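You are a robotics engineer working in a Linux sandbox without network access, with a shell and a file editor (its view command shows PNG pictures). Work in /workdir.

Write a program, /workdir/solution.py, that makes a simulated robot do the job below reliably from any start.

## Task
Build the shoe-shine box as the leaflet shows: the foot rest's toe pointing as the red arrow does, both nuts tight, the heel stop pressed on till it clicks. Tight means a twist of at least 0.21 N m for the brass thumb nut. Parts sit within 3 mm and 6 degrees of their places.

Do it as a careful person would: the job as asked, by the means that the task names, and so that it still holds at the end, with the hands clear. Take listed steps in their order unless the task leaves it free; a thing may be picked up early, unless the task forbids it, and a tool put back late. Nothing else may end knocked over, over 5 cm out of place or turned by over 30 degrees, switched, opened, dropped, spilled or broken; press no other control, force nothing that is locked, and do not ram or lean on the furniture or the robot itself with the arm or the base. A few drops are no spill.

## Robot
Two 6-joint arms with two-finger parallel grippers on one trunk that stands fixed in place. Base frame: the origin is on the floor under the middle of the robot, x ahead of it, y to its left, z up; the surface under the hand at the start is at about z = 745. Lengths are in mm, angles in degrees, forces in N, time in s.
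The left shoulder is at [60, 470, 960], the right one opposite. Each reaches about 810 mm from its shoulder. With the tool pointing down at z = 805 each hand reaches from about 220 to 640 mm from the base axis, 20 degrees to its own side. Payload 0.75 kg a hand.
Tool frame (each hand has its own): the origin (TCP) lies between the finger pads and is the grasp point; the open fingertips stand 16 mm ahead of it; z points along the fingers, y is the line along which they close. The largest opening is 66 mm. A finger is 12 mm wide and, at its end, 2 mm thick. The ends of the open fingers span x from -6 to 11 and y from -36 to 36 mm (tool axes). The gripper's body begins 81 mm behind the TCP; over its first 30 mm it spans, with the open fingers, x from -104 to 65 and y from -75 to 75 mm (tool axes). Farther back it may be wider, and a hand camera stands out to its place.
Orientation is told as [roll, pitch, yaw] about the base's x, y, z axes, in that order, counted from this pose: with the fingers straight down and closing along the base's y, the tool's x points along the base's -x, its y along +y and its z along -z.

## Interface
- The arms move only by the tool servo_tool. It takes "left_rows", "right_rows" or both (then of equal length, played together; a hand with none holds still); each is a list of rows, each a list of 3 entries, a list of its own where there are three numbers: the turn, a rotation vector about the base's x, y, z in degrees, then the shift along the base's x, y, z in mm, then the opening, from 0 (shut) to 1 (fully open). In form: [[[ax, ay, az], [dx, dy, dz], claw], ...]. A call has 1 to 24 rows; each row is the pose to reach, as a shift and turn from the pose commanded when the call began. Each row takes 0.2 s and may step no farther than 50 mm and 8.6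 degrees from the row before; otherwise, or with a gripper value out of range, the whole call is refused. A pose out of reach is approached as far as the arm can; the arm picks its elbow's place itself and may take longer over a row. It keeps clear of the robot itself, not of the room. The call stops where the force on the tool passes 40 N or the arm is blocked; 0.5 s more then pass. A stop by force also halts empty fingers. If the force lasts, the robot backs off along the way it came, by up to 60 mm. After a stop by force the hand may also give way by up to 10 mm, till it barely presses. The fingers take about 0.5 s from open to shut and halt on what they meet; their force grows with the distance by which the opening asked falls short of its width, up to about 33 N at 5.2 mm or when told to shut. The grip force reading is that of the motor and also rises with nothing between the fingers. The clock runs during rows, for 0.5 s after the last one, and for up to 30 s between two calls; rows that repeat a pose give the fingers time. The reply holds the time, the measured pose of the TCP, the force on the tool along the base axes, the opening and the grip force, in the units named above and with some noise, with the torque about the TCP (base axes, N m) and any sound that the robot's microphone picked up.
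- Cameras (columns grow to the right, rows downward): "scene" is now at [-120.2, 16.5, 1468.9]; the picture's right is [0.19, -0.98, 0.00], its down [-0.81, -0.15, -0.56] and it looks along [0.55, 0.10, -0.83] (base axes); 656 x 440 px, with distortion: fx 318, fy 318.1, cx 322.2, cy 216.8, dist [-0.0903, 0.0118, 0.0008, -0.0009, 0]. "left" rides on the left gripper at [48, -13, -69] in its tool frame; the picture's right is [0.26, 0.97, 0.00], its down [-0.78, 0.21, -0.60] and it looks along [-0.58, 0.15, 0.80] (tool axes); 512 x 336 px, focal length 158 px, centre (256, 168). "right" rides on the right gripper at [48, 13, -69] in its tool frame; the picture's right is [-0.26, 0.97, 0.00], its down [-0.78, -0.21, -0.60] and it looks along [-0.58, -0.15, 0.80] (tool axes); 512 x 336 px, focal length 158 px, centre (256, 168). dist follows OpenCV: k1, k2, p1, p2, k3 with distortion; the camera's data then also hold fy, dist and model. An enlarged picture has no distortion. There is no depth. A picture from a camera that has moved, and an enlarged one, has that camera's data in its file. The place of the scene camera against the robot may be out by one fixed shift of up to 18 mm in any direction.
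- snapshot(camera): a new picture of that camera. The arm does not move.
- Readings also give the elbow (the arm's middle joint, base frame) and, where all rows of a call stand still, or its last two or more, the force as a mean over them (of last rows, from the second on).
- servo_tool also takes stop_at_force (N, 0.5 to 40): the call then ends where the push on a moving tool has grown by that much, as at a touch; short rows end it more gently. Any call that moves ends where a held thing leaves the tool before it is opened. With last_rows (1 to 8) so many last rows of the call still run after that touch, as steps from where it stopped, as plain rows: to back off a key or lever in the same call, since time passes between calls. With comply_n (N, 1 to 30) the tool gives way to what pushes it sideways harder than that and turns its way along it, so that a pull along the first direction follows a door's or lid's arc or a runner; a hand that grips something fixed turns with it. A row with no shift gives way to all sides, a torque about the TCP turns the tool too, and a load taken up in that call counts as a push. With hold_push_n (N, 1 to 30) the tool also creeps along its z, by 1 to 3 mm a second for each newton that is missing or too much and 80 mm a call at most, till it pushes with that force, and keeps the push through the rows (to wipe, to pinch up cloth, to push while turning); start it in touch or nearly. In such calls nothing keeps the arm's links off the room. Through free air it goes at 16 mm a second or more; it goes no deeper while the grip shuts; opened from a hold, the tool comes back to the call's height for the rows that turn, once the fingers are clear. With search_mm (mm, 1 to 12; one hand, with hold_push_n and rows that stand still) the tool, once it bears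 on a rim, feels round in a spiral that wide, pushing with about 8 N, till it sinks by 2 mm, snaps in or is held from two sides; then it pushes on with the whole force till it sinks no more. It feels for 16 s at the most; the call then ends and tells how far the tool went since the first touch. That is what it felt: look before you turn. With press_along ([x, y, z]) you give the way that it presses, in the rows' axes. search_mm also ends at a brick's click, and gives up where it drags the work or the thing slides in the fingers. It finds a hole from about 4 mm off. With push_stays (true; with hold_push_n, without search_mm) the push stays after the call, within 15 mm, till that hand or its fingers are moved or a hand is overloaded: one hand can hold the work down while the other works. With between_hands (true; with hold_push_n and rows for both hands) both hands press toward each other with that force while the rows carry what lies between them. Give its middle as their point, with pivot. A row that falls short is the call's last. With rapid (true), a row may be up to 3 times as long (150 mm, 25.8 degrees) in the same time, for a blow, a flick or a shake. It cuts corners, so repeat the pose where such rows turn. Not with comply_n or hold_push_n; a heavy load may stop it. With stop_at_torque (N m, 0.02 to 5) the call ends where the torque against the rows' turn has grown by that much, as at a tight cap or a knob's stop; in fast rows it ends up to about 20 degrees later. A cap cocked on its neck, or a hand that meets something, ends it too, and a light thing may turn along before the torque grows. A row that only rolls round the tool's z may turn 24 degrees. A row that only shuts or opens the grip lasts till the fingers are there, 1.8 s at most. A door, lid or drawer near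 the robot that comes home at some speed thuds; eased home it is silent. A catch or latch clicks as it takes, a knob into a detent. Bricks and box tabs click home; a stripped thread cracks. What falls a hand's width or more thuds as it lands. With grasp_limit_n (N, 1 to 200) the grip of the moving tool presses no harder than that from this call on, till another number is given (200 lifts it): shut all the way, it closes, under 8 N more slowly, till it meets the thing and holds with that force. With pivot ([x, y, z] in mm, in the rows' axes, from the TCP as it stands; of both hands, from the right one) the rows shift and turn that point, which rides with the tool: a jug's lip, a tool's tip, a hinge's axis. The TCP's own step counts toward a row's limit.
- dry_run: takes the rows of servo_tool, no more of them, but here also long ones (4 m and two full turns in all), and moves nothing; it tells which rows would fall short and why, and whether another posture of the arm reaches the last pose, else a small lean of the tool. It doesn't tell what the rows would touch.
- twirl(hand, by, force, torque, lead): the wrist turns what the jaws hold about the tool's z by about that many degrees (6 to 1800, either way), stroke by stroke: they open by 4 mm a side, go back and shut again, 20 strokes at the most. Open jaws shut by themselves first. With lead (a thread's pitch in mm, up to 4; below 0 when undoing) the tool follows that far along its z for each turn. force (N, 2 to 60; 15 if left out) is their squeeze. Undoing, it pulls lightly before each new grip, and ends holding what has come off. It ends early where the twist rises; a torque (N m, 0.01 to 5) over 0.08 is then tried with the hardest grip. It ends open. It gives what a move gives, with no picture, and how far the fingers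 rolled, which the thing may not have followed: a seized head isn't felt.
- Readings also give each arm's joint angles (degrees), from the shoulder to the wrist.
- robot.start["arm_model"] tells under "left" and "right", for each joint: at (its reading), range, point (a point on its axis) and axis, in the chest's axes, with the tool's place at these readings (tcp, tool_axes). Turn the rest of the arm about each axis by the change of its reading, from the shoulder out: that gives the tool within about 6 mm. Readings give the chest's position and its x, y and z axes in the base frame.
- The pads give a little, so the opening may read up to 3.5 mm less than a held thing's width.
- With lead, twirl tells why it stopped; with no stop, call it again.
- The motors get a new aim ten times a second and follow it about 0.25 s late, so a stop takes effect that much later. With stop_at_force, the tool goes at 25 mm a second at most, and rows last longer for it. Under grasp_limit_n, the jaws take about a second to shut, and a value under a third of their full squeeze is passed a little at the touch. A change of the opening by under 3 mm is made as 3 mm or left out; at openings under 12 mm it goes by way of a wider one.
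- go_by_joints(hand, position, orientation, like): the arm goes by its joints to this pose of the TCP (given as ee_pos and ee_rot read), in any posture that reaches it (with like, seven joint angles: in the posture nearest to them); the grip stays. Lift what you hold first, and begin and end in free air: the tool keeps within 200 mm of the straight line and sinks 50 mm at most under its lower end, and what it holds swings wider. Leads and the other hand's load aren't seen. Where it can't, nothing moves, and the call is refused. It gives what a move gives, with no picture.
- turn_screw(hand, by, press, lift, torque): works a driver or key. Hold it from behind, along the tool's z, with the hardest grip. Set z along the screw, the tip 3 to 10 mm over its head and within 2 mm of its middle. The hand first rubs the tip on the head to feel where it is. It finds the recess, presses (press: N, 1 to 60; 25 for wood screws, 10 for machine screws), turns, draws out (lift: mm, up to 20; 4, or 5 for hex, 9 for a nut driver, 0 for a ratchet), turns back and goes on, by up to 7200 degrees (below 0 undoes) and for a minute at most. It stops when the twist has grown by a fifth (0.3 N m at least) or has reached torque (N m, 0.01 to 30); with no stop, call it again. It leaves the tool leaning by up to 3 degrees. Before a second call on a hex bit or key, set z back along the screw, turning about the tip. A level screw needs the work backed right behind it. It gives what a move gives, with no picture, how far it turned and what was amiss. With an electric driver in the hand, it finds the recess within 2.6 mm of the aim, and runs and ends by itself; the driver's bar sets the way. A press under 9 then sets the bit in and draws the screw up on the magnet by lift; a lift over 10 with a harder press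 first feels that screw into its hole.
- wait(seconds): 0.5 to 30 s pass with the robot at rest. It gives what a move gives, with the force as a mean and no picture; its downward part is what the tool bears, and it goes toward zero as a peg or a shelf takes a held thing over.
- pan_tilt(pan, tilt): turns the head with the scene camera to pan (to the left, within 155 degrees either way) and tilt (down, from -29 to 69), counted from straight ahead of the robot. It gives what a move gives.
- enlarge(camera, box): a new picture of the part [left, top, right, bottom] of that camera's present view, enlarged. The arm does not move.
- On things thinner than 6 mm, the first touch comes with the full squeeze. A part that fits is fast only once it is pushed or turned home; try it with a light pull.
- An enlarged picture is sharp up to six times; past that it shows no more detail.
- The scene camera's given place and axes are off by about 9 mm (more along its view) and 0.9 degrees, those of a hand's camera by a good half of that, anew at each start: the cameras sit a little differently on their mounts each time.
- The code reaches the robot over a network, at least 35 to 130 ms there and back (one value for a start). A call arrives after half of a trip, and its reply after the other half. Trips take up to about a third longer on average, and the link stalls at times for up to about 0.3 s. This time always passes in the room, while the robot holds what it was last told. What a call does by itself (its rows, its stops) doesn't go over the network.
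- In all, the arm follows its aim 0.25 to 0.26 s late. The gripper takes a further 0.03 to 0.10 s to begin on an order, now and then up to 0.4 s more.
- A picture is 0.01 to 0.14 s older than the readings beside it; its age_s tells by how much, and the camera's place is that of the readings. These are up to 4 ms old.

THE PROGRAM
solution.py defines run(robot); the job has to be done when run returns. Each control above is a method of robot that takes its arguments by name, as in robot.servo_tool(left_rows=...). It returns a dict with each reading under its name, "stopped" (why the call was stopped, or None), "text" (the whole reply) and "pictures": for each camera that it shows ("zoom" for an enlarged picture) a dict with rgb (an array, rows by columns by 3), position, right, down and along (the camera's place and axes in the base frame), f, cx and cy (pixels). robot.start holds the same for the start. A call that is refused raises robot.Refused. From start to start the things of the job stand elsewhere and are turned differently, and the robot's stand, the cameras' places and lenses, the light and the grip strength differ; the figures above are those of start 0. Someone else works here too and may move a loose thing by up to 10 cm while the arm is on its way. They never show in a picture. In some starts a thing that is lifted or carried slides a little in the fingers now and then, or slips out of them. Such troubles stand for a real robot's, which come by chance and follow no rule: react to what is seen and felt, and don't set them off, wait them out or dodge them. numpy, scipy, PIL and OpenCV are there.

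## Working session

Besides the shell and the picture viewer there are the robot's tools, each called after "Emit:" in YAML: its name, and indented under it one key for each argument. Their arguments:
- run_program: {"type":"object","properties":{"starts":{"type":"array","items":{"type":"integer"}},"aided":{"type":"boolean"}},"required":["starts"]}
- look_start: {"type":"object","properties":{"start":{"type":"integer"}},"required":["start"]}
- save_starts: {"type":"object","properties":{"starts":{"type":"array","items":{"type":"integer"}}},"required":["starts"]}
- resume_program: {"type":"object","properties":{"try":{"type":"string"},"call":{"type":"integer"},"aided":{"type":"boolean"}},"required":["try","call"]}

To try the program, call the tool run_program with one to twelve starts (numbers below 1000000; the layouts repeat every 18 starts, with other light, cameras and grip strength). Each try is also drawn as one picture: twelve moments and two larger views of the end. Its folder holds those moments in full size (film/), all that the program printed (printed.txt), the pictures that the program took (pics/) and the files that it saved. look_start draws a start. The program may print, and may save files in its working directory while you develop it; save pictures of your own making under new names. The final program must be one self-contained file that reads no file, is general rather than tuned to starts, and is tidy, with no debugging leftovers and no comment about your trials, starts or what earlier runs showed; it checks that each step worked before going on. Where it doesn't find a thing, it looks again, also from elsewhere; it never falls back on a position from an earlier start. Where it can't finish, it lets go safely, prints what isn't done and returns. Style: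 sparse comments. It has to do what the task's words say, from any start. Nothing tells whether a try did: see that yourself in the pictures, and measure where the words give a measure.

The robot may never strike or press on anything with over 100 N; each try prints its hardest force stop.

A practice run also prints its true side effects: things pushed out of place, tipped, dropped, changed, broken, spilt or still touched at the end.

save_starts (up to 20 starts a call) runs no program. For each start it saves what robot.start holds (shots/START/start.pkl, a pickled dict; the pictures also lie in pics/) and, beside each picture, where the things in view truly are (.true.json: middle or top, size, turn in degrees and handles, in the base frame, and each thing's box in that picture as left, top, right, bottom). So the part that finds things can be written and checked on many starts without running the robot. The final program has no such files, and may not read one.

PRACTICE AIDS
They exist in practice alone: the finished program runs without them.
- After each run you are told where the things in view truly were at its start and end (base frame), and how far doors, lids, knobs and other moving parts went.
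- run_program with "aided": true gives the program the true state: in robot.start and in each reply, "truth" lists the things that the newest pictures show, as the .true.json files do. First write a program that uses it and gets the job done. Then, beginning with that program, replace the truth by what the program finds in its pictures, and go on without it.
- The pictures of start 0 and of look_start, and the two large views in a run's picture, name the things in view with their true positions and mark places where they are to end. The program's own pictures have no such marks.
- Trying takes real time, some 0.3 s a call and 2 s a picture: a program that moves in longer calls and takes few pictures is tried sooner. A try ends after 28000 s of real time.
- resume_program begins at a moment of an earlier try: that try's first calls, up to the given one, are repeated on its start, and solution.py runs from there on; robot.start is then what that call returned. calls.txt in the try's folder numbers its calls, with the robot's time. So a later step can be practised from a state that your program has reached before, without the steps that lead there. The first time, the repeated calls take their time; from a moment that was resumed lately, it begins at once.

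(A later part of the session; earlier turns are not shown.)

View /workdir/runs/002_start0/film.png

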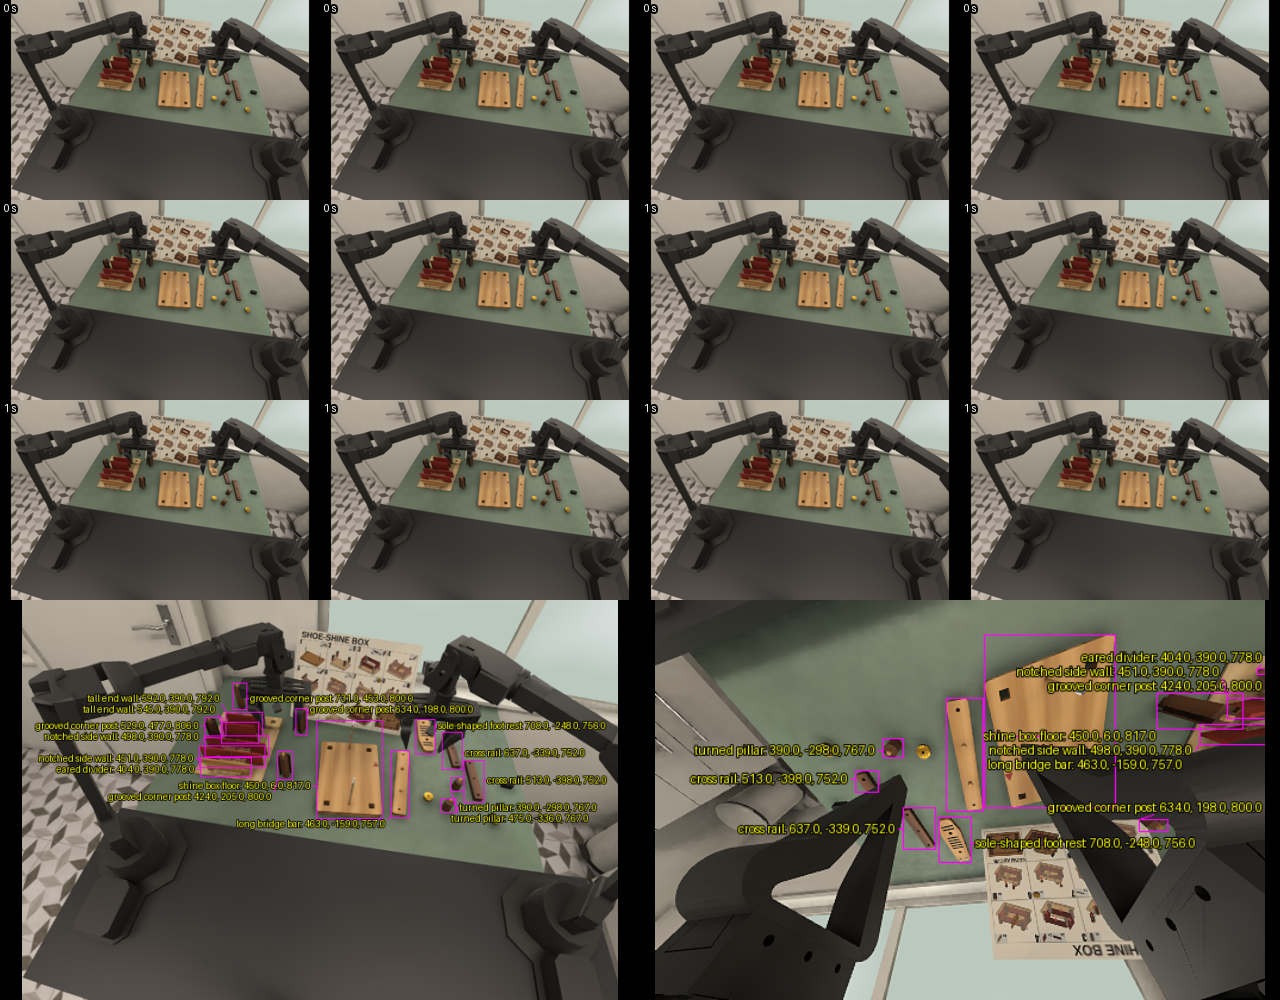

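View /workdir/runs/002_start0/pics/001_zoom.png

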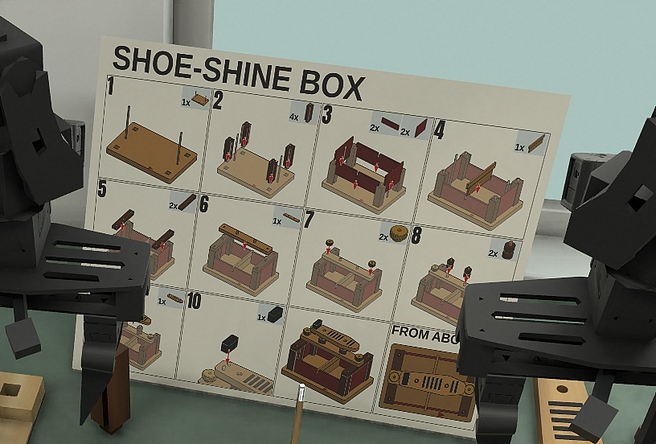

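View /workdir/runs/002_start0/pics/002_zoom.png

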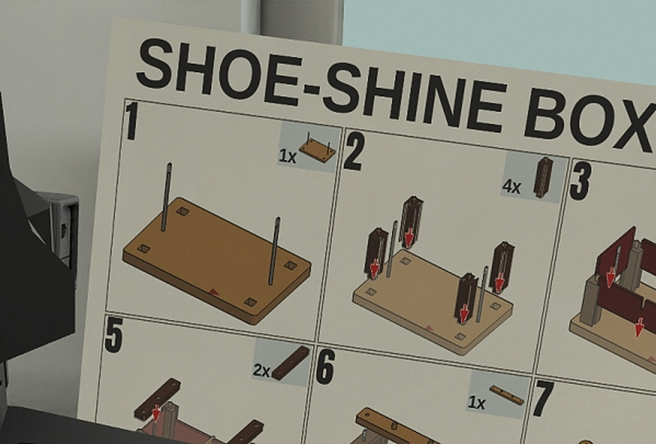

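View /workdir/runs/002_start0/pics/003_zoom.png

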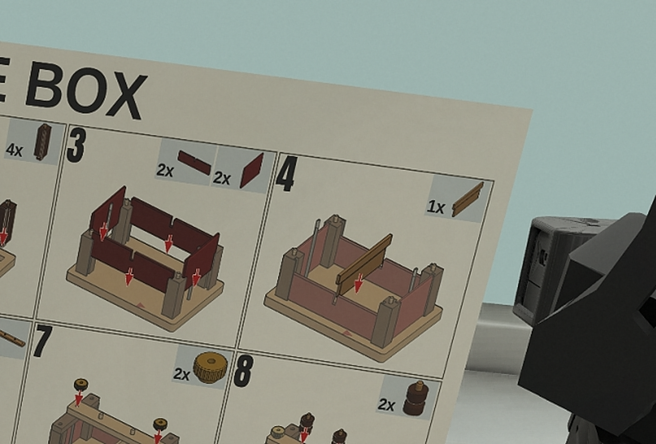

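View /workdir/runs/002_start0/pics/004_zoom.png

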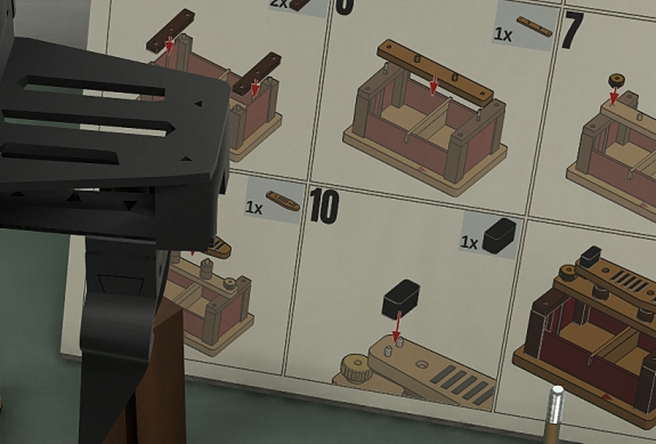

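View /workdir/runs/002_start0/pics/005_zoom.png

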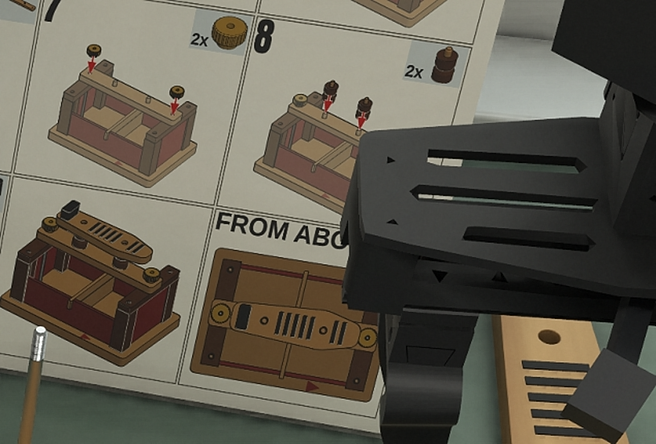

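View /workdir/runs/002_start0/pics/006_zoom.png

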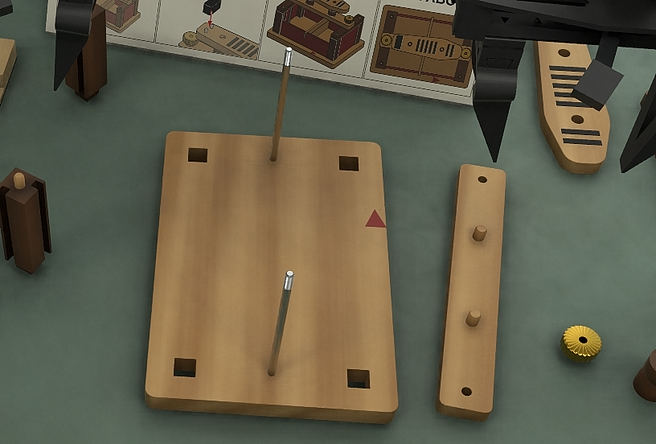

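View /workdir/runs/002_start0/pics/007_zoom.png

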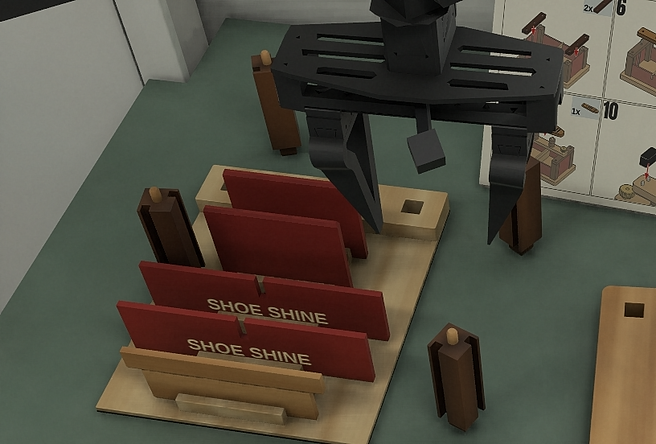

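View /workdir/runs/002_start0/pics/008_zoom.png

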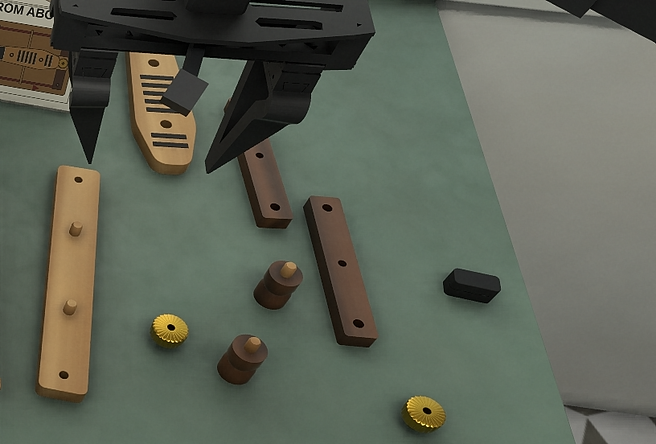

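```bash
cd /workdir; mkdir -p v; cat > t1.py <<'E'
import pickle,cv2,numpy as np,json
for g in range(3):
    ims=[]
    for s in range(g*6,g*6+6):
        d=pickle.load(open(f'shots/{s}/start.pkl','rb'))
        im=d['pictures']['scene']['rgb'][:,:,::-1].copy()
        cv2.putText(im,str(s),(10,30),0,1,(0,255,255),2)
        ims.append(im[:330])
    cv2.imwrite(f'v/g{g}.png',np.vstack([np.hstack(ims[i:i+2]) for i in (0,2,4)]))
for s in range(18):
    d=pickle.load(open(f'shots/{s}/start.pkl','rb'))
    print(s,d['head pan, tilt'],d['left_ee_pos'],d['right_ee_pos'],d['chest position'],d['pictures']['scene']['position'],d['pictures']['scene']['f'],d['pictures']['left']['f'], d['left_grip_width'])
    for t in json.load(open(f'shots/{s}/pics/000_scene.true.json'))['things']:
        print('   ',t['name'],t['centre'],t['size'],t['yaw'],t['tilt'],t['foot_top_z'])
E
python3 t1.py
```

```text
0 [10.7, 56.0] [371.5, 190.6, 1017.5] [325.9, -136.6, 1049.5] [-0.2, -0.0, 960.0] [-120.2   16.5 1468.9] 318.0 157.8 65.9
    shine box floor [450.0, 6.0, 817.0] [280.0, 190.0, 143.0] 5.0 0 [745.0, 888.0]
    grooved corner post [634.0, 198.0, 800.0] [28.0, 28.0, 110.0] -123.0 0 [745.0, 855.0]
    grooved corner post [731.0, 453.0, 800.0] [28.0, 28.0, 110.0] -158.0 0 [745.0, 855.0]
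    grooved corner post [424.0, 205.0, 800.0] [28.0, 28.0, 110.0] -22.0 0 [745.0, 855.0]
    grooved corner post [529.0, 477.0, 806.0] [28.0, 28.0, 110.0] 8.0 0 [751.0, 861.0]
    notched side wall [451.0, 390.0, 778.0] [209.0, 6.0, 55.0] -90.0 0 [751.0, 806.0]
    tall end wall [545.0, 390.0, 792.0] [117.0, 6.0, 83.0] -90.0 0 [751.0, 834.0]
    notched side wall [498.0, 390.0, 778.0] [209.0, 6.0, 55.0] -90.0 0 [751.0, 806.0]
    tall end wall [592.0, 390.0, 792.0] [117.0, 6.0, 83.0] -90.0 0 [751.0, 834.0]
    eared divider [404.0, 390.0, 778.0] [163.0, 6.0, 55.0] -90.0 0 [751.0, 806.0]
    cross rail [637.0, -339.0, 752.0] [28.0, 160.0, 14.0] 96.0 0 [745.0, 759.0]
    turned pillar [390.0, -298.0, 767.0] [28.0, 28.0, 45.0] -83.0 0 [745.0, 790.0]
    cross rail [513.0, -398.0, 752.0] [28.0, 160.0, 14.0] -87.0 0 [745.0, 759.0]
    turned pillar [475.0, -336.0, 767.0] [28.0, 28.0, 45.0] 180.0 0 [745.0, 790.0]
    long bridge bar [463.0, -159.0, 757.0] [256.0, 40.0, 25.0] -3.0 0 [745.0, 770.0]
    sole-shaped foot rest [708.0, -248.0, 756.0] [195.0, 59.0, 22.0] -175.0 0 [745.0, 767.0]
1 [-2.1, 41.6] [323.8, 143.6, 990.4] [379.2, -173.5, 980.2] [-0.0, -0.0, 959.9] [-100.2   -4.  1493.4] 356.6 157.8 66.0
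    shine box floor [529.0, 89.0, 817.0] [280.0, 190.0, 143.0] -85.0 0 [745.0, 888.0]
    grooved corner post [699.0, 567.0, 800.0] [28.0, 28.0, 110.0] 2.0 0 [745.0, 855.0]
    grooved corner post [540.0, 567.0, 800.0] [28.0, 28.0, 110.0] -179.0 0 [745.0, 855.0]
    grooved corner post [322.0, 382.0, 800.0] [28.0, 28.0, 110.0] 62.0 0 [745.0, 855.0]
    grooved corner post [612.0, 253.0, 774.0] [28.0, 28.0, 110.0] -43.0 75 [743.0, 806.0]
    notched side wall [492.0, 400.0, 778.0] [209.0, 6.0, 55.0] -90.0 0 [751.0, 806.0]
    tall end wall [586.0, 400.0, 792.0] [117.0, 6.0, 83.0] -90.0 0 [751.0, 834.0]
    notched side wall [539.0, 400.0, 778.0] [209.0, 6.0, 55.0] -90.0 0 [751.0, 806.0]
    tall end wall [633.0, 400.0, 792.0] [117.0, 6.0, 83.0] -90.0 0 [751.0, 834.0]
    eared divider [445.0, 400.0, 778.0] [163.0, 6.0, 55.0] -90.0 0 [751.0, 806.0]
    cross rail [488.0, -294.0, 752.0] [28.0, 160.0, 14.0] -87.0 0 [745.0, 759.0]
    turned pillar [326.0, -37.0, 767.0] [28.0, 28.0, 45.0] -42.0 0 [745.0, 790.0]
    cross rail [638.0, -385.0, 752.0] [28.0, 160.0, 14.0] -163.0 0 [745.0, 759.0]
    turned pillar [440.0, -445.0, 767.0] [28.0, 28.0, 45.0] 153.0 0 [745.0, 790.0]
    long bridge bar [495.0, -114.0, 757.0] [256.0, 40.0, 25.0] -1.0 0 [745.0, 770.0]
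    sole-shaped foot rest [592.0, -198.0, 756.0] [195.0, 59.0, 22.0] 1.0 0 [745.0, 767.0]
2 [8.2, 50.9] [313.3, 164.8, 1087.0] [377.5, -176.9, 981.2] [-0.1, -0.0, 960.0] [-112.4   13.6 1477.1] 300.9 157.8 65.9
    shine box floor [569.0, 17.0, 817.0] [280.0, 190.0, 143.0] -93.0 0 [745.0, 888.0]
    grooved corner post [814.0, 335.0, 800.0] [28.0, 28.0, 110.0] -29.0 0 [745.0, 855.0]
    grooved corner post [718.0, 329.0, 800.0] [28.0, 28.0, 110.0] -56.0 0 [745.0, 855.0]
    grooved corner post [629.0, 197.0, 800.0] [28.0, 28.0, 110.0] -177.0 0 [745.0, 855.0]
    grooved corner post [619.0, 558.0, 800.0] [28.0, 28.0, 110.0] 140.0 0 [745.0, 855.0]
    notched side wall [450.0, 352.0, 778.0] [209.0, 6.0, 55.0] -90.0 0 [751.0, 806.0]
    tall end wall [544.0, 352.0, 792.0] [117.0, 6.0, 83.0] -90.0 0 [751.0, 834.0]
    notched side wall [497.0, 352.0, 778.0] [209.0, 6.0, 55.0] -90.0 0 [751.0, 806.0]
    tall end wall [591.0, 352.0, 792.0] [117.0, 6.0, 83.0] -90.0 0 [751.0, 834.0]
    eared divider [403.0, 353.0, 778.0] [163.0, 6.0, 55.0] -90.0 0 [751.0, 806.0]
    cross rail [657.0, -341.0, 752.0] [28.0, 160.0, 14.0] -85.0 0 [745.0, 759.0]
    turned pillar [324.0, -264.0, 767.0] [28.0, 28.0, 45.0] -57.0 0 [745.0, 790.0]
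    cross rail [661.0, -456.0, 752.0] [28.0, 160.0, 14.0] -110.0 0 [745.0, 759.0]
    turned pillar [493.0, -398.0, 767.0] [28.0, 28.0, 45.0] -53.0 0 [745.0, 790.0]
    long bridge bar [482.0, -184.0, 757.0] [256.0, 40.0, 25.0] 0.0 0 [745.0, 770.0]
    sole-shaped foot rest [584.0, -274.0, 756.0] [195.0, 59.0, 22.0] 179.0 0 [745.0, 767.0]
3 [3.3, 49.7] [441.7, 352.5, 1009.1] [344.8, -68.5, 958.4] [0.1, -0.0, 960.0] [-109.9    5.6 1479.1] 384.0 157.8 66.0
    shine box floor [573.0, 157.0, 817.0] [280.0, 190.0, 143.0] -101.0 0 [745.0, 888.0]
    grooved corner post [602.0, 633.0, 759.0] [28.0, 28.0, 110.0] 59.0 90 [745.0, 773.0]
    grooved corner post [815.0, 555.0, 800.0] [28.0, 28.0, 110.0] 95.0 0 [745.0, 855.0]
    grooved corner post [519.0, 649.0, 800.0] [28.0, 28.0, 110.0] 179.0 0 [745.0, 855.0]
    grooved corner post [762.0, 388.0, 800.0] [28.0, 28.0, 110.0] 155.0 0 [745.0, 855.0]
    notched side wall [477.0, 448.0, 778.0] [209.0, 6.0, 55.0] -89.0 0 [751.0, 806.0]
    tall end wall [571.0, 450.0, 792.0] [117.0, 6.0, 83.0] -89.0 0 [751.0, 834.0]
    notched side wall [524.0, 449.0, 778.0] [209.0, 6.0, 55.0] -89.0 0 [751.0, 806.0]
    tall end wall [618.0, 451.0, 792.0] [117.0, 6.0, 83.0] -89.0 0 [751.0, 834.0]
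    eared divider [430.0, 447.0, 778.0] [163.0, 6.0, 55.0] -89.0 0 [751.0, 806.0]
    cross rail [610.0, -239.0, 752.0] [28.0, 160.0, 14.0] -91.0 0 [745.0, 759.0]
    turned pillar [313.0, -238.0, 767.0] [28.0, 28.0, 45.0] -169.0 0 [745.0, 790.0]
    cross rail [722.0, -327.0, 752.0] [28.0, 160.0, 14.0] 92.0 0 [745.0, 759.0]
    turned pillar [504.0, -405.0, 767.0] [28.0, 28.0, 45.0] -177.0 0 [745.0, 790.0]
    long bridge bar [576.0, -56.0, 757.0] [256.0, 40.0, 25.0] 6.0 0 [745.0, 770.0]
    sole-shaped foot rest [511.0, -158.0, 756.0] [195.0, 59.0, 22.0] 3.0 0 [745.0, 767.0]
4 [-3.0, 48.3] [365.3, 204.1, 1034.6] [271.3, -99.3, 1069.5] [0.1, 0.1, 960.0] [-108.1   -5.3 1481.5] 382.7 157.8 66.1
    shine box floor [490.0, 98.0, 817.0] [280.0, 190.0, 143.0] -163.0 0 [745.0, 888.0]
    grooved corner post [798.0, 437.0, 800.0] [28.0, 28.0, 110.0] 142.0 0 [745.0, 855.0]
    grooved corner post [616.0, 491.0, 806.0] [28.0, 28.0, 110.0] -146.0 0 [751.0, 861.0]
    grooved corner post [325.0, 323.0, 800.0] [28.0, 28.0, 110.0] 98.0 0 [745.0, 855.0]
    grooved corner post [631.0, 265.0, 800.0] [28.0, 28.0, 110.0] 132.0 0 [745.0, 855.0]
    notched side wall [492.0, 400.0, 778.0] [209.0, 6.0, 55.0] -90.0 0 [751.0, 806.0]
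    tall end wall [586.0, 400.0, 792.0] [117.0, 6.0, 83.0] -90.0 0 [751.0, 834.0]
    notched side wall [539.0, 400.0, 778.0] [209.0, 6.0, 55.0] -90.0 0 [751.0, 806.0]
    tall end wall [633.0, 400.0, 792.0] [117.0, 6.0, 83.0] -90.0 0 [751.0, 834.0]
    eared divider [445.0, 400.0, 778.0] [163.0, 6.0, 55.0] -90.0 0 [751.0, 806.0]
    cross rail [619.0, -297.0, 752.0] [28.0, 160.0, 14.0] -89.0 0 [745.0, 759.0]
    turned pillar [740.0, -457.0, 767.0] [28.0, 28.0, 45.0] -129.0 0 [745.0, 790.0]
    cross rail [610.0, -387.0, 752.0] [28.0, 160.0, 14.0] -92.0 0 [745.0, 759.0]
    turned pillar [499.0, -220.0, 767.0] [28.0, 28.0, 45.0] -5.0 0 [745.0, 790.0]
    long bridge bar [561.0, -112.0, 757.0] [256.0, 40.0, 25.0] -179.0 0 [745.0, 770.0]
    sole-shaped foot rest [668.0, -217.0, 756.0] [195.0, 59.0, 22.0] 1.0 0 [745.0, 767.0]
5 [12.6, 49.6] [321.2, 148.3, 1003.5] [371.7, -189.8, 1003.2] [-0.0, 0.0, 960.0] [-112.    21.2 1479.2] 335.6 157.8 66.0
    shine box floor [502.0, 60.0, 817.0] [280.0, 190.0, 143.0] 171.0 0 [745.0, 888.0]
    grooved corner post [559.0, 560.0, 800.0] [28.0, 28.0, 110.0] 54.0 0 [745.0, 855.0]
    grooved corner post [626.0, 512.0, 806.0] [28.0, 28.0, 110.0] 132.0 0 [751.0, 861.0]
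    grooved corner post [449.0, 221.0, 800.0] [28.0, 28.0, 110.0] -74.0 0 [745.0, 855.0]
    grooved corner post [674.0, 226.0, 800.0] [28.0, 28.0, 110.0] 23.0 0 [745.0, 855.0]
    notched side wall [492.0, 400.0, 778.0] [209.0, 6.0, 55.0] -90.0 0 [751.0, 806.0]
    tall end wall [586.0, 400.0, 792.0] [117.0, 6.0, 83.0] -90.0 0 [751.0, 834.0]
    notched side wall [539.0, 400.0, 778.0] [209.0, 6.0, 55.0] -90.0 0 [751.0, 806.0]
    tall end wall [633.0, 400.0, 792.0] [117.0, 6.0, 83.0] -90.0 0 [751.0, 834.0]
    eared divider [445.0, 400.0, 778.0] [163.0, 6.0, 55.0] -90.0 0 [751.0, 806.0]
    cross rail [566.0, -361.0, 752.0] [28.0, 160.0, 14.0] 2.0 0 [745.0, 759.0]
    turned pillar [353.0, -98.0, 767.0] [28.0, 28.0, 45.0] -48.0 0 [745.0, 790.0]
    cross rail [627.0, -394.0, 752.0] [28.0, 160.0, 14.0] 2.0 0 [745.0, 759.0]
    turned pillar [691.0, -402.0, 767.0] [28.0, 28.0, 45.0] 175.0 0 [745.0, 790.0]
    long bridge bar [571.0, -126.0, 757.0] [256.0, 40.0, 25.0] 9.0 0 [745.0, 770.0]
    sole-shaped foot rest [701.0, -244.0, 756.0] [195.0, 59.0, 22.0] 11.0 0 [745.0, 767.0]
6 [-1.0, 54.7] [313.4, 163.1, 1045.6] [369.0, -194.6, 992.4] [0.1, -0.0, 960.0] [-116.7   -1.6 1470.9] 348.2 157.8 65.9
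    shine box floor [567.0, -32.0, 817.0] [280.0, 190.0, 143.0] -83.0 0 [745.0, 888.0]
    grooved corner post [796.0, 352.0, 800.0] [28.0, 28.0, 110.0] -56.0 0 [745.0, 855.0]
    grooved corner post [790.0, 247.0, 800.0] [28.0, 28.0, 110.0] -31.0 0 [745.0, 855.0]
    grooved corner post [414.0, 148.0, 800.0] [28.0, 28.0, 110.0] -66.0 0 [745.0, 855.0]
    grooved corner post [520.0, 485.0, 800.0] [28.0, 28.0, 110.0] 19.0 0 [745.0, 855.0]
    notched side wall [492.0, 300.0, 778.0] [209.0, 6.0, 55.0] -90.0 0 [751.0, 806.0]
    tall end wall [586.0, 300.0, 792.0] [117.0, 6.0, 83.0] -90.0 0 [751.0, 834.0]
    notched side wall [539.0, 300.0, 778.0] [209.0, 6.0, 55.0] -90.0 0 [751.0, 806.0]
    tall end wall [633.0, 300.0, 792.0] [117.0, 6.0, 83.0] -90.0 0 [751.0, 834.0]
    eared divider [445.0, 300.0, 778.0] [163.0, 6.0, 55.0] -90.0 0 [751.0, 806.0]
    cross rail [610.0, -390.0, 752.0] [28.0, 160.0, 14.0] -92.0 0 [745.0, 759.0]
    turned pillar [383.0, -311.0, 767.0] [28.0, 28.0, 45.0] -29.0 0 [745.0, 790.0]
    cross rail [563.0, -542.0, 752.0] [28.0, 160.0, 14.0] -71.0 0 [745.0, 759.0]
    turned pillar [392.0, -444.0, 767.0] [28.0, 28.0, 45.0] -79.0 0 [745.0, 790.0]
    long bridge bar [582.0, -226.0, 757.0] [256.0, 40.0, 25.0] -1.0 0 [745.0, 770.0]
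    sole-shaped foot rest [564.0, -325.0, 756.0] [195.0, 59.0, 22.0] 1.0 0 [745.0, 767.0]
7 [16.5, 56.7] [372.0, 244.0, 1062.2] [285.4, -36.2, 1051.9] [0.1, 0.0, 960.0] [-123.3   24.7 1467.8] 359.2 157.8 65.9
    shine box floor [568.0, 144.0, 817.0] [280.0, 190.0, 143.0] -95.0 0 [745.0, 888.0]
    grooved corner post [362.0, 484.0, 800.0] [28.0, 28.0, 110.0] -104.0 0 [745.0, 855.0]
    grooved corner post [825.0, 409.0, 800.0] [28.0, 28.0, 110.0] 12.0 0 [745.0, 855.0]
    grooved corner post [774.0, 507.0, 800.0] [28.0, 28.0, 110.0] -13.0 0 [745.0, 855.0]
    grooved corner post [594.0, 366.0, 765.0] [28.0, 28.0, 110.0] -106.0 90 [751.0, 779.0]
    notched side wall [492.0, 450.0, 778.0] [209.0, 6.0, 55.0] -90.0 0 [751.0, 806.0]
    tall end wall [586.0, 450.0, 792.0] [117.0, 6.0, 83.0] -90.0 0 [751.0, 834.0]
    notched side wall [539.0, 450.0, 778.0] [209.0, 6.0, 55.0] -90.0 0 [751.0, 806.0]
    tall end wall [633.0, 450.0, 792.0] [117.0, 6.0, 83.0] -90.0 0 [751.0, 834.0]
    eared divider [445.0, 450.0, 778.0] [163.0, 6.0, 55.0] -90.0 0 [751.0, 806.0]
    cross rail [577.0, -239.0, 752.0] [28.0, 160.0, 14.0] -87.0 0 [745.0, 759.0]
    turned pillar [348.0, -28.0, 767.0] [28.0, 28.0, 45.0] 127.0 0 [745.0, 790.0]
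    cross rail [727.0, -315.0, 752.0] [28.0, 160.0, 14.0] -109.0 0 [745.0, 759.0]
    turned pillar [706.0, -153.0, 767.0] [28.0, 28.0, 45.0] -156.0 0 [745.0, 790.0]
    long bridge bar [553.0, -74.0, 757.0] [256.0, 40.0, 25.0] 2.0 0 [745.0, 770.0]
    sole-shaped foot rest [550.0, -162.0, 756.0] [195.0, 59.0, 22.0] 4.0 0 [745.0, 767.0]
8 [-8.4, 53.8] [360.3, 211.2, 990.2] [328.7, -127.2, 1044.4] [0.1, -0.0, 960.0] [-116.5  -13.3 1472.3] 327.5 157.8 66.1
    shine box floor [474.0, 61.0, 817.0] [280.0, 190.0, 143.0] 155.0 0 [745.0, 888.0]
    grooved corner post [394.0, 430.0, 800.0] [28.0, 28.0, 110.0] 159.0 0 [745.0, 855.0]
    grooved corner post [799.0, 473.0, 800.0] [28.0, 28.0, 110.0] -156.0 0 [745.0, 855.0]
    grooved corner post [683.0, 144.0, 800.0] [28.0, 28.0, 110.0] -59.0 0 [745.0, 855.0]
    grooved corner post [577.0, 249.0, 800.0] [28.0, 28.0, 110.0] 103.0 0 [745.0, 855.0]
    notched side wall [513.0, 416.0, 778.0] [209.0, 6.0, 55.0] -92.0 0 [751.0, 806.0]
    tall end wall [607.0, 413.0, 792.0] [117.0, 6.0, 83.0] -92.0 0 [751.0, 834.0]
    notched side wall [560.0, 414.0, 778.0] [209.0, 6.0, 55.0] -92.0 0 [751.0, 806.0]
    tall end wall [654.0, 411.0, 792.0] [117.0, 6.0, 83.0] -92.0 0 [751.0, 834.0]
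    eared divider [466.0, 418.0, 778.0] [163.0, 6.0, 55.0] -92.0 0 [751.0, 806.0]
    cross rail [714.0, -310.0, 752.0] [28.0, 160.0, 14.0] -101.0 0 [745.0, 759.0]
    turned pillar [495.0, -450.0, 767.0] [28.0, 28.0, 45.0] -175.0 0 [745.0, 790.0]
    cross rail [712.0, -403.0, 752.0] [28.0, 160.0, 14.0] 97.0 0 [745.0, 759.0]
    turned pillar [368.0, -192.0, 767.0] [28.0, 28.0, 45.0] -163.0 0 [745.0, 790.0]
    long bridge bar [620.0, -120.0, 757.0] [256.0, 40.0, 25.0] 0.0 0 [745.0, 770.0]
    sole-shaped foot rest [685.0, -209.0, 756.0] [195.0, 59.0, 22.0] 11.0 0 [745.0, 767.0]
9 [4.2, 41.7] [277.5, 80.6, 1062.9] [371.6, -189.0, 1003.0] [0.1, 0.0, 959.8] [-100.5    7.8 1493.2] 336.5 157.8 66.1
    shine box floor [535.0, -18.0, 817.0] [280.0, 190.0, 143.0] -84.0 0 [745.0, 888.0]
    grooved corner post [772.0, 443.0, 800.0] [28.0, 28.0, 110.0] 118.0 0 [745.0, 855.0]
    grooved corner post [768.0, 323.0, 800.0] [28.0, 28.0, 110.0] 58.0 0 [745.0, 855.0]
    grooved corner post [688.0, 33.0, 800.0] [28.0, 28.0, 110.0] 10.0 0 [745.0, 855.0]
    grooved corner post [548.0, 395.0, 806.0] [28.0, 28.0, 110.0] -86.0 0 [751.0, 861.0]
    notched side wall [415.0, 308.0, 778.0] [209.0, 6.0, 55.0] -93.0 0 [751.0, 806.0]
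    tall end wall [509.0, 302.0, 792.0] [117.0, 6.0, 83.0] -93.0 0 [751.0, 834.0]
    notched side wall [462.0, 305.0, 778.0] [209.0, 6.0, 55.0] -93.0 0 [751.0, 806.0]
    tall end wall [556.0, 300.0, 792.0] [117.0, 6.0, 83.0] -93.0 0 [751.0, 834.0]
    eared divider [368.0, 310.0, 778.0] [163.0, 6.0, 55.0] -93.0 0 [751.0, 806.0]
    cross rail [685.0, -546.0, 752.0] [28.0, 160.0, 14.0] -99.0 0 [745.0, 759.0]
    turned pillar [482.0, -405.0, 767.0] [28.0, 28.0, 45.0] 93.0 0 [745.0, 790.0]
    cross rail [646.0, -470.0, 752.0] [28.0, 160.0, 14.0] -84.0 0 [745.0, 759.0]
    turned pillar [352.0, -343.0, 767.0] [28.0, 28.0, 45.0] 173.0 0 [745.0, 790.0]
    long bridge bar [532.0, -228.0, 757.0] [256.0, 40.0, 25.0] -3.0 0 [745.0, 770.0]
    sole-shaped foot rest [593.0, -305.0, 756.0] [195.0, 59.0, 22.0] 2.0 0 [745.0, 767.0]
10 [-3.5, 52.1] [352.5, 225.4, 1010.4] [338.1, -98.9, 1010.4] [-0.0, -0.0, 959.9] [-113.3   -5.7 1475. ] 341.6 157.8 66.1
    shine box floor [518.0, 35.0, 817.0] [280.0, 190.0, 143.0] -90.0 0 [745.0, 888.0]
    grooved corner post [655.0, 109.0, 800.0] [28.0, 28.0, 110.0] 11.0 0 [745.0, 855.0]
    grooved corner post [735.0, 549.0, 800.0] [28.0, 28.0, 110.0] -146.0 0 [745.0, 855.0]
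    grooved corner post [794.0, 243.0, 800.0] [28.0, 28.0, 110.0] 142.0 0 [745.0, 855.0]
    grooved corner post [668.0, 174.0, 800.0] [28.0, 28.0, 110.0] -136.0 0 [745.0, 855.0]
    notched side wall [433.0, 398.0, 778.0] [209.0, 6.0, 55.0] -101.0 0 [751.0, 806.0]
    tall end wall [525.0, 380.0, 792.0] [117.0, 6.0, 83.0] -101.0 0 [751.0, 834.0]
    notched side wall [479.0, 389.0, 778.0] [209.0, 6.0, 55.0] -101.0 0 [751.0, 806.0]
    tall end wall [571.0, 372.0, 792.0] [117.0, 6.0, 83.0] -101.0 0 [751.0, 834.0]
    eared divider [386.0, 407.0, 778.0] [163.0, 6.0, 55.0] -101.0 0 [751.0, 806.0]
    cross rail [514.0, -450.0, 752.0] [28.0, 160.0, 14.0] -11.0 0 [745.0, 759.0]
    turned pillar [571.0, -329.0, 767.0] [28.0, 28.0, 45.0] -179.0 0 [745.0, 790.0]
    cross rail [726.0, -408.0, 752.0] [28.0, 160.0, 14.0] -45.0 0 [745.0, 759.0]
    turned pillar [334.0, -400.0, 767.0] [28.0, 28.0, 45.0] -6.0 0 [745.0, 790.0]
    long bridge bar [528.0, -156.0, 757.0] [256.0, 40.0, 25.0] 0.0 0 [745.0, 770.0]
    sole-shaped foot rest [540.0, -253.0, 756.0] [195.0, 59.0, 22.0] -1.0 0 [745.0, 767.0]
11 [-8.4, 49.8] [334.6, 112.4, 1007.5] [386.3, -156.9, 959.3] [0.1, 0.2, 960.0] [-110.9  -14.2 1478.9] 381.4 157.8 66.1
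    shine box floor [536.0, -40.0, 817.0] [280.0, 190.0, 143.0] -89.0 0 [745.0, 888.0]
    grooved corner post [752.0, 265.0, 800.0] [28.0, 28.0, 110.0] -7.0 0 [745.0, 855.0]
    grooved corner post [394.0, 90.0, 800.0] [28.0, 28.0, 110.0] -3.0 0 [745.0, 855.0]
    grooved corner post [467.0, 164.0, 800.0] [28.0, 28.0, 110.0] 141.0 0 [745.0, 855.0]
    grooved corner post [678.0, 157.0, 800.0] [28.0, 28.0, 110.0] 47.0 0 [745.0, 855.0]
    notched side wall [484.0, 316.0, 778.0] [209.0, 6.0, 55.0] -91.0 0 [751.0, 806.0]
    tall end wall [578.0, 314.0, 792.0] [117.0, 6.0, 83.0] -91.0 0 [751.0, 834.0]
    notched side wall [531.0, 315.0, 778.0] [209.0, 6.0, 55.0] -91.0 0 [751.0, 806.0]
    tall end wall [625.0, 313.0, 792.0] [117.0, 6.0, 83.0] -91.0 0 [751.0, 834.0]
    eared divider [437.0, 317.0, 778.0] [163.0, 6.0, 55.0] -91.0 0 [751.0, 806.0]
    cross rail [444.0, -495.0, 752.0] [28.0, 160.0, 14.0] -166.0 0 [745.0, 759.0]
    turned pillar [409.0, -314.0, 767.0] [28.0, 28.0, 45.0] 122.0 0 [745.0, 790.0]
    cross rail [764.0, -466.0, 752.0] [28.0, 160.0, 14.0] 166.0 0 [745.0, 759.0]
    turned pillar [284.0, -174.0, 767.0] [28.0, 28.0, 45.0] -75.0 0 [745.0, 790.0]
    long bridge bar [555.0, -224.0, 757.0] [256.0, 40.0, 25.0] -1.0 0 [745.0, 770.0]
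    sole-shaped foot rest [584.0, -330.0, 756.0] [195.0, 59.0, 22.0] -1.0 0 [745.0, 767.0]
12 [1.2, 57.8] [437.2, 260.8, 990.7] [382.2, -166.0, 985.4] [0.1, 0.1, 959.9] [-121.4    1.7 1466.1] 335.7 157.8 66.0
    shine box floor [551.0, 32.0, 817.0] [280.0, 190.0, 143.0] -88.0 0 [745.0, 888.0]
    grooved corner post [575.0, 199.0, 773.0] [28.0, 28.0, 110.0] 3.0 74 [744.0, 802.0]
    grooved corner post [763.0, 374.0, 800.0] [28.0, 28.0, 110.0] -102.0 0 [745.0, 855.0]
    grooved corner post [685.0, 184.0, 800.0] [28.0, 28.0, 110.0] 140.0 0 [745.0, 855.0]
    grooved corner post [358.0, 197.0, 800.0] [28.0, 28.0, 110.0] 155.0 0 [745.0, 855.0]
    notched side wall [469.0, 364.0, 778.0] [209.0, 6.0, 55.0] -90.0 0 [751.0, 806.0]
    tall end wall [563.0, 364.0, 792.0] [117.0, 6.0, 83.0] -90.0 0 [751.0, 834.0]
    notched side wall [516.0, 364.0, 778.0] [209.0, 6.0, 55.0] -90.0 0 [751.0, 806.0]
    tall end wall [610.0, 364.0, 792.0] [117.0, 6.0, 83.0] -90.0 0 [751.0, 834.0]
    eared divider [422.0, 364.0, 778.0] [163.0, 6.0, 55.0] -90.0 0 [751.0, 806.0]
    cross rail [544.0, -345.0, 752.0] [28.0, 160.0, 14.0] -96.0 0 [745.0, 759.0]
    turned pillar [443.0, -453.0, 767.0] [28.0, 28.0, 45.0] 16.0 0 [745.0, 790.0]
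    cross rail [577.0, -435.0, 752.0] [28.0, 160.0, 14.0] -95.0 0 [745.0, 759.0]
    turned pillar [389.0, -399.0, 767.0] [28.0, 28.0, 45.0] -6.0 0 [745.0, 790.0]
    long bridge bar [550.0, -161.0, 757.0] [256.0, 40.0, 25.0] 2.0 0 [745.0, 770.0]
    sole-shaped foot rest [681.0, -259.0, 756.0] [195.0, 59.0, 22.0] 3.0 0 [745.0, 767.0]
13 [16.7, 57.0] [309.9, 171.3, 1054.9] [337.1, -102.9, 1016.9] [0.1, 0.2, 960.0] [-123.9   24.9 1467.3] 324.9 157.8 65.9
    shine box floor [394.0, 126.0, 817.0] [280.0, 190.0, 143.0] -179.0 0 [745.0, 888.0]
    grooved corner post [496.0, 457.0, 806.0] [28.0, 28.0, 110.0] -101.0 0 [751.0, 861.0]
    grooved corner post [589.0, 147.0, 800.0] [28.0, 28.0, 110.0] 149.0 0 [745.0, 855.0]
    grooved corner post [569.0, 586.0, 800.0] [28.0, 28.0, 110.0] 120.0 0 [745.0, 855.0]
    grooved corner post [472.0, 266.0, 806.0] [28.0, 28.0, 110.0] 93.0 0 [751.0, 861.0]
    notched side wall [388.0, 373.0, 778.0] [209.0, 6.0, 55.0] -95.0 0 [751.0, 806.0]
    tall end wall [482.0, 364.0, 792.0] [117.0, 6.0, 83.0] -95.0 0 [751.0, 834.0]
    notched side wall [435.0, 368.0, 778.0] [209.0, 6.0, 55.0] -95.0 0 [751.0, 806.0]
    tall end wall [529.0, 360.0, 792.0] [117.0, 6.0, 83.0] -95.0 0 [751.0, 834.0]
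    eared divider [341.0, 377.0, 778.0] [163.0, 6.0, 55.0] -95.0 0 [751.0, 806.0]
    cross rail [610.0, -240.0, 752.0] [28.0, 160.0, 14.0] -92.0 0 [745.0, 759.0]
    turned pillar [465.0, -230.0, 767.0] [28.0, 28.0, 45.0] -97.0 0 [745.0, 790.0]
    cross rail [749.0, -352.0, 752.0] [28.0, 160.0, 14.0] 114.0 0 [745.0, 759.0]
    turned pillar [529.0, -304.0, 767.0] [28.0, 28.0, 45.0] 88.0 0 [745.0, 790.0]
    long bridge bar [563.0, -78.0, 757.0] [256.0, 40.0, 25.0] 0.0 0 [745.0, 770.0]
    sole-shaped foot rest [595.0, -162.0, 756.0] [195.0, 59.0, 22.0] 0.0 0 [745.0, 767.0]
14 [0.0, 43.7] [328.2, 132.0, 1008.0] [314.7, -160.9, 1031.5] [-0.1, -0.1, 959.8] [-102.4    0.  1489.6] 314.8 157.8 66.0
    shine box floor [502.0, 54.0, 817.0] [280.0, 190.0, 143.0] -90.0 0 [745.0, 888.0]
    grooved corner post [569.0, 465.0, 806.0] [28.0, 28.0, 110.0] -9.0 0 [751.0, 861.0]
    grooved corner post [777.0, 249.0, 800.0] [28.0, 28.0, 110.0] -51.0 0 [745.0, 855.0]
    grooved corner post [475.0, 224.0, 772.0] [28.0, 28.0, 110.0] 90.0 76 [744.0, 801.0]
    grooved corner post [750.0, 306.0, 800.0] [28.0, 28.0, 110.0] -117.0 0 [745.0, 855.0]
    notched side wall [400.0, 403.0, 778.0] [209.0, 6.0, 55.0] -105.0 0 [751.0, 806.0]
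    tall end wall [491.0, 379.0, 792.0] [117.0, 6.0, 83.0] -105.0 0 [751.0, 834.0]
    notched side wall [445.0, 391.0, 778.0] [209.0, 6.0, 55.0] -105.0 0 [751.0, 806.0]
    tall end wall [536.0, 367.0, 792.0] [117.0, 6.0, 83.0] -105.0 0 [751.0, 834.0]
    eared divider [354.0, 415.0, 778.0] [163.0, 6.0, 55.0] -105.0 0 [751.0, 806.0]
    cross rail [667.0, -400.0, 752.0] [28.0, 160.0, 14.0] 92.0 0 [745.0, 759.0]
    turned pillar [392.0, -411.0, 767.0] [28.0, 28.0, 45.0] -157.0 0 [745.0, 790.0]
    cross rail [630.0, -481.0, 752.0] [28.0, 160.0, 14.0] -84.0 0 [745.0, 759.0]
    turned pillar [507.0, -436.0, 767.0] [28.0, 28.0, 45.0] -12.0 0 [745.0, 790.0]
    long bridge bar [557.0, -168.0, 757.0] [256.0, 40.0, 25.0] -6.0 0 [745.0, 770.0]
    sole-shaped foot rest [607.0, -253.0, 756.0] [195.0, 59.0, 22.0] -2.0 0 [745.0, 767.0]
15 [1.6, 46.3] [375.3, 183.7, 998.4] [325.4, -137.4, 1016.2] [0.0, 0.1, 960.0] [-105.5    2.9 1484.9] 345.5 157.8 66.0
    shine box floor [558.0, -9.0, 817.0] [280.0, 190.0, 143.0] 169.0 0 [745.0, 888.0]
    grooved corner post [542.0, 530.0, 800.0] [28.0, 28.0, 110.0] 76.0 0 [745.0, 855.0]
    grooved corner post [805.0, 368.0, 800.0] [28.0, 28.0, 110.0] -125.0 0 [745.0, 855.0]
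    grooved corner post [354.0, 166.0, 800.0] [28.0, 28.0, 110.0] 36.0 0 [745.0, 855.0]
    grooved corner post [610.0, 530.0, 800.0] [28.0, 28.0, 110.0] -170.0 0 [745.0, 855.0]
    notched side wall [471.0, 335.0, 778.0] [209.0, 6.0, 55.0] -88.0 0 [751.0, 806.0]
    tall end wall [565.0, 339.0, 792.0] [117.0, 6.0, 83.0] -88.0 0 [751.0, 834.0]
    notched side wall [518.0, 337.0, 778.0] [209.0, 6.0, 55.0] -88.0 0 [751.0, 806.0]
    tall end wall [612.0, 341.0, 792.0] [117.0, 6.0, 83.0] -88.0 0 [751.0, 834.0]
    eared divider [424.0, 333.0, 778.0] [163.0, 6.0, 55.0] -88.0 0 [751.0, 806.0]
    cross rail [617.0, -345.0, 752.0] [28.0, 160.0, 14.0] -88.0 0 [745.0, 759.0]
    turned pillar [483.0, -303.0, 767.0] [28.0, 28.0, 45.0] -37.0 0 [745.0, 790.0]
    cross rail [573.0, -394.0, 752.0] [28.0, 160.0, 14.0] 89.0 0 [745.0, 759.0]
    turned pillar [571.0, -483.0, 767.0] [28.0, 28.0, 45.0] 104.0 0 [745.0, 790.0]
    long bridge bar [546.0, -175.0, 757.0] [256.0, 40.0, 25.0] -3.0 0 [745.0, 770.0]
    sole-shaped foot rest [689.0, -256.0, 756.0] [195.0, 59.0, 22.0] 3.0 0 [745.0, 767.0]
16 [11.1, 55.5] [386.0, 280.5, 1010.6] [337.8, -99.4, 1025.1] [0.0, -0.0, 959.9] [-119.6   17.1 1469.7] 374.6 157.8 66.0
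    shine box floor [417.0, 99.0, 817.0] [280.0, 190.0, 143.0] -21.0 0 [745.0, 888.0]
    grooved corner post [718.0, 515.0, 800.0] [28.0, 28.0, 110.0] 70.0 0 [745.0, 855.0]
    grooved corner post [635.0, 198.0, 800.0] [28.0, 28.0, 110.0] 53.0 0 [745.0, 855.0]
    grooved corner post [465.0, 353.0, 806.0] [28.0, 28.0, 110.0] -107.0 0 [751.0, 861.0]
    grooved corner post [566.0, 610.0, 759.0] [28.0, 28.0, 110.0] 178.0 90 [745.0, 773.0]
    notched side wall [414.0, 466.0, 778.0] [209.0, 6.0, 55.0] -110.0 0 [751.0, 806.0]
    tall end wall [502.0, 434.0, 792.0] [117.0, 6.0, 83.0] -110.0 0 [751.0, 834.0]
    notched side wall [458.0, 450.0, 778.0] [209.0, 6.0, 55.0] -110.0 0 [751.0, 806.0]
    tall end wall [546.0, 419.0, 792.0] [117.0, 6.0, 83.0] -110.0 0 [751.0, 834.0]
    eared divider [370.0, 482.0, 778.0] [163.0, 6.0, 55.0] -110.0 0 [751.0, 806.0]
    cross rail [649.0, -358.0, 752.0] [28.0, 160.0, 14.0] -87.0 0 [745.0, 759.0]
    turned pillar [320.0, -154.0, 767.0] [28.0, 28.0, 45.0] -152.0 0 [745.0, 790.0]
    cross rail [568.0, -440.0, 752.0] [28.0, 160.0, 14.0] 107.0 0 [745.0, 759.0]
    turned pillar [345.0, -300.0, 767.0] [28.0, 28.0, 45.0] 110.0 0 [745.0, 790.0]
    long bridge bar [676.0, -114.0, 757.0] [256.0, 40.0, 25.0] -4.0 0 [745.0, 770.0]
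    sole-shaped foot rest [493.0, -216.0, 756.0] [195.0, 59.0, 22.0] -14.0 0 [745.0, 767.0]
17 [-1.8, 50.9] [266.4, 113.5, 1060.5] [335.6, -107.9, 994.3] [-0.1, -0.0, 960.0] [-111.5   -2.9 1477. ] 362.2 157.8 66.0
    shine box floor [429.0, 31.0, 817.0] [280.0, 190.0, 143.0] -145.0 0 [745.0, 888.0]
    grooved corner post [613.0, 572.0, 800.0] [28.0, 28.0, 110.0] -69.0 0 [745.0, 855.0]
    grooved corner post [664.0, 173.0, 800.0] [28.0, 28.0, 110.0] -13.0 0 [745.0, 855.0]
    grooved corner post [517.0, 289.0, 806.0] [28.0, 28.0, 110.0] -57.0 0 [751.0, 861.0]
    grooved corner post [691.0, 399.0, 800.0] [28.0, 28.0, 110.0] -60.0 0 [745.0, 855.0]
    notched side wall [396.0, 368.0, 778.0] [209.0, 6.0, 55.0] -78.0 0 [751.0, 806.0]
    tall end wall [488.0, 387.0, 792.0] [117.0, 6.0, 83.0] -78.0 0 [751.0, 834.0]
    notched side wall [442.0, 377.0, 778.0] [209.0, 6.0, 55.0] -78.0 0 [751.0, 806.0]
    tall end wall [534.0, 396.0, 792.0] [117.0, 6.0, 83.0] -78.0 0 [751.0, 834.0]
    eared divider [350.0, 358.0, 778.0] [163.0, 6.0, 55.0] -78.0 0 [751.0, 806.0]
    cross rail [717.0, -275.0, 752.0] [28.0, 160.0, 14.0] -118.0 0 [745.0, 759.0]
    turned pillar [384.0, -425.0, 767.0] [28.0, 28.0, 45.0] -19.0 0 [745.0, 790.0]
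    cross rail [504.0, -367.0, 752.0] [28.0, 160.0, 14.0] -71.0 0 [745.0, 759.0]
    turned pillar [373.0, -250.0, 767.0] [28.0, 28.0, 45.0] 94.0 0 [745.0, 790.0]
    long bridge bar [466.0, -179.0, 757.0] [256.0, 40.0, 25.0] 0.0 0 [745.0, 770.0]
    sole-shaped foot rest [508.0, -273.0, 756.0] [195.0, 59.0, 22.0] 1.0 0 [745.0, 767.0]
```

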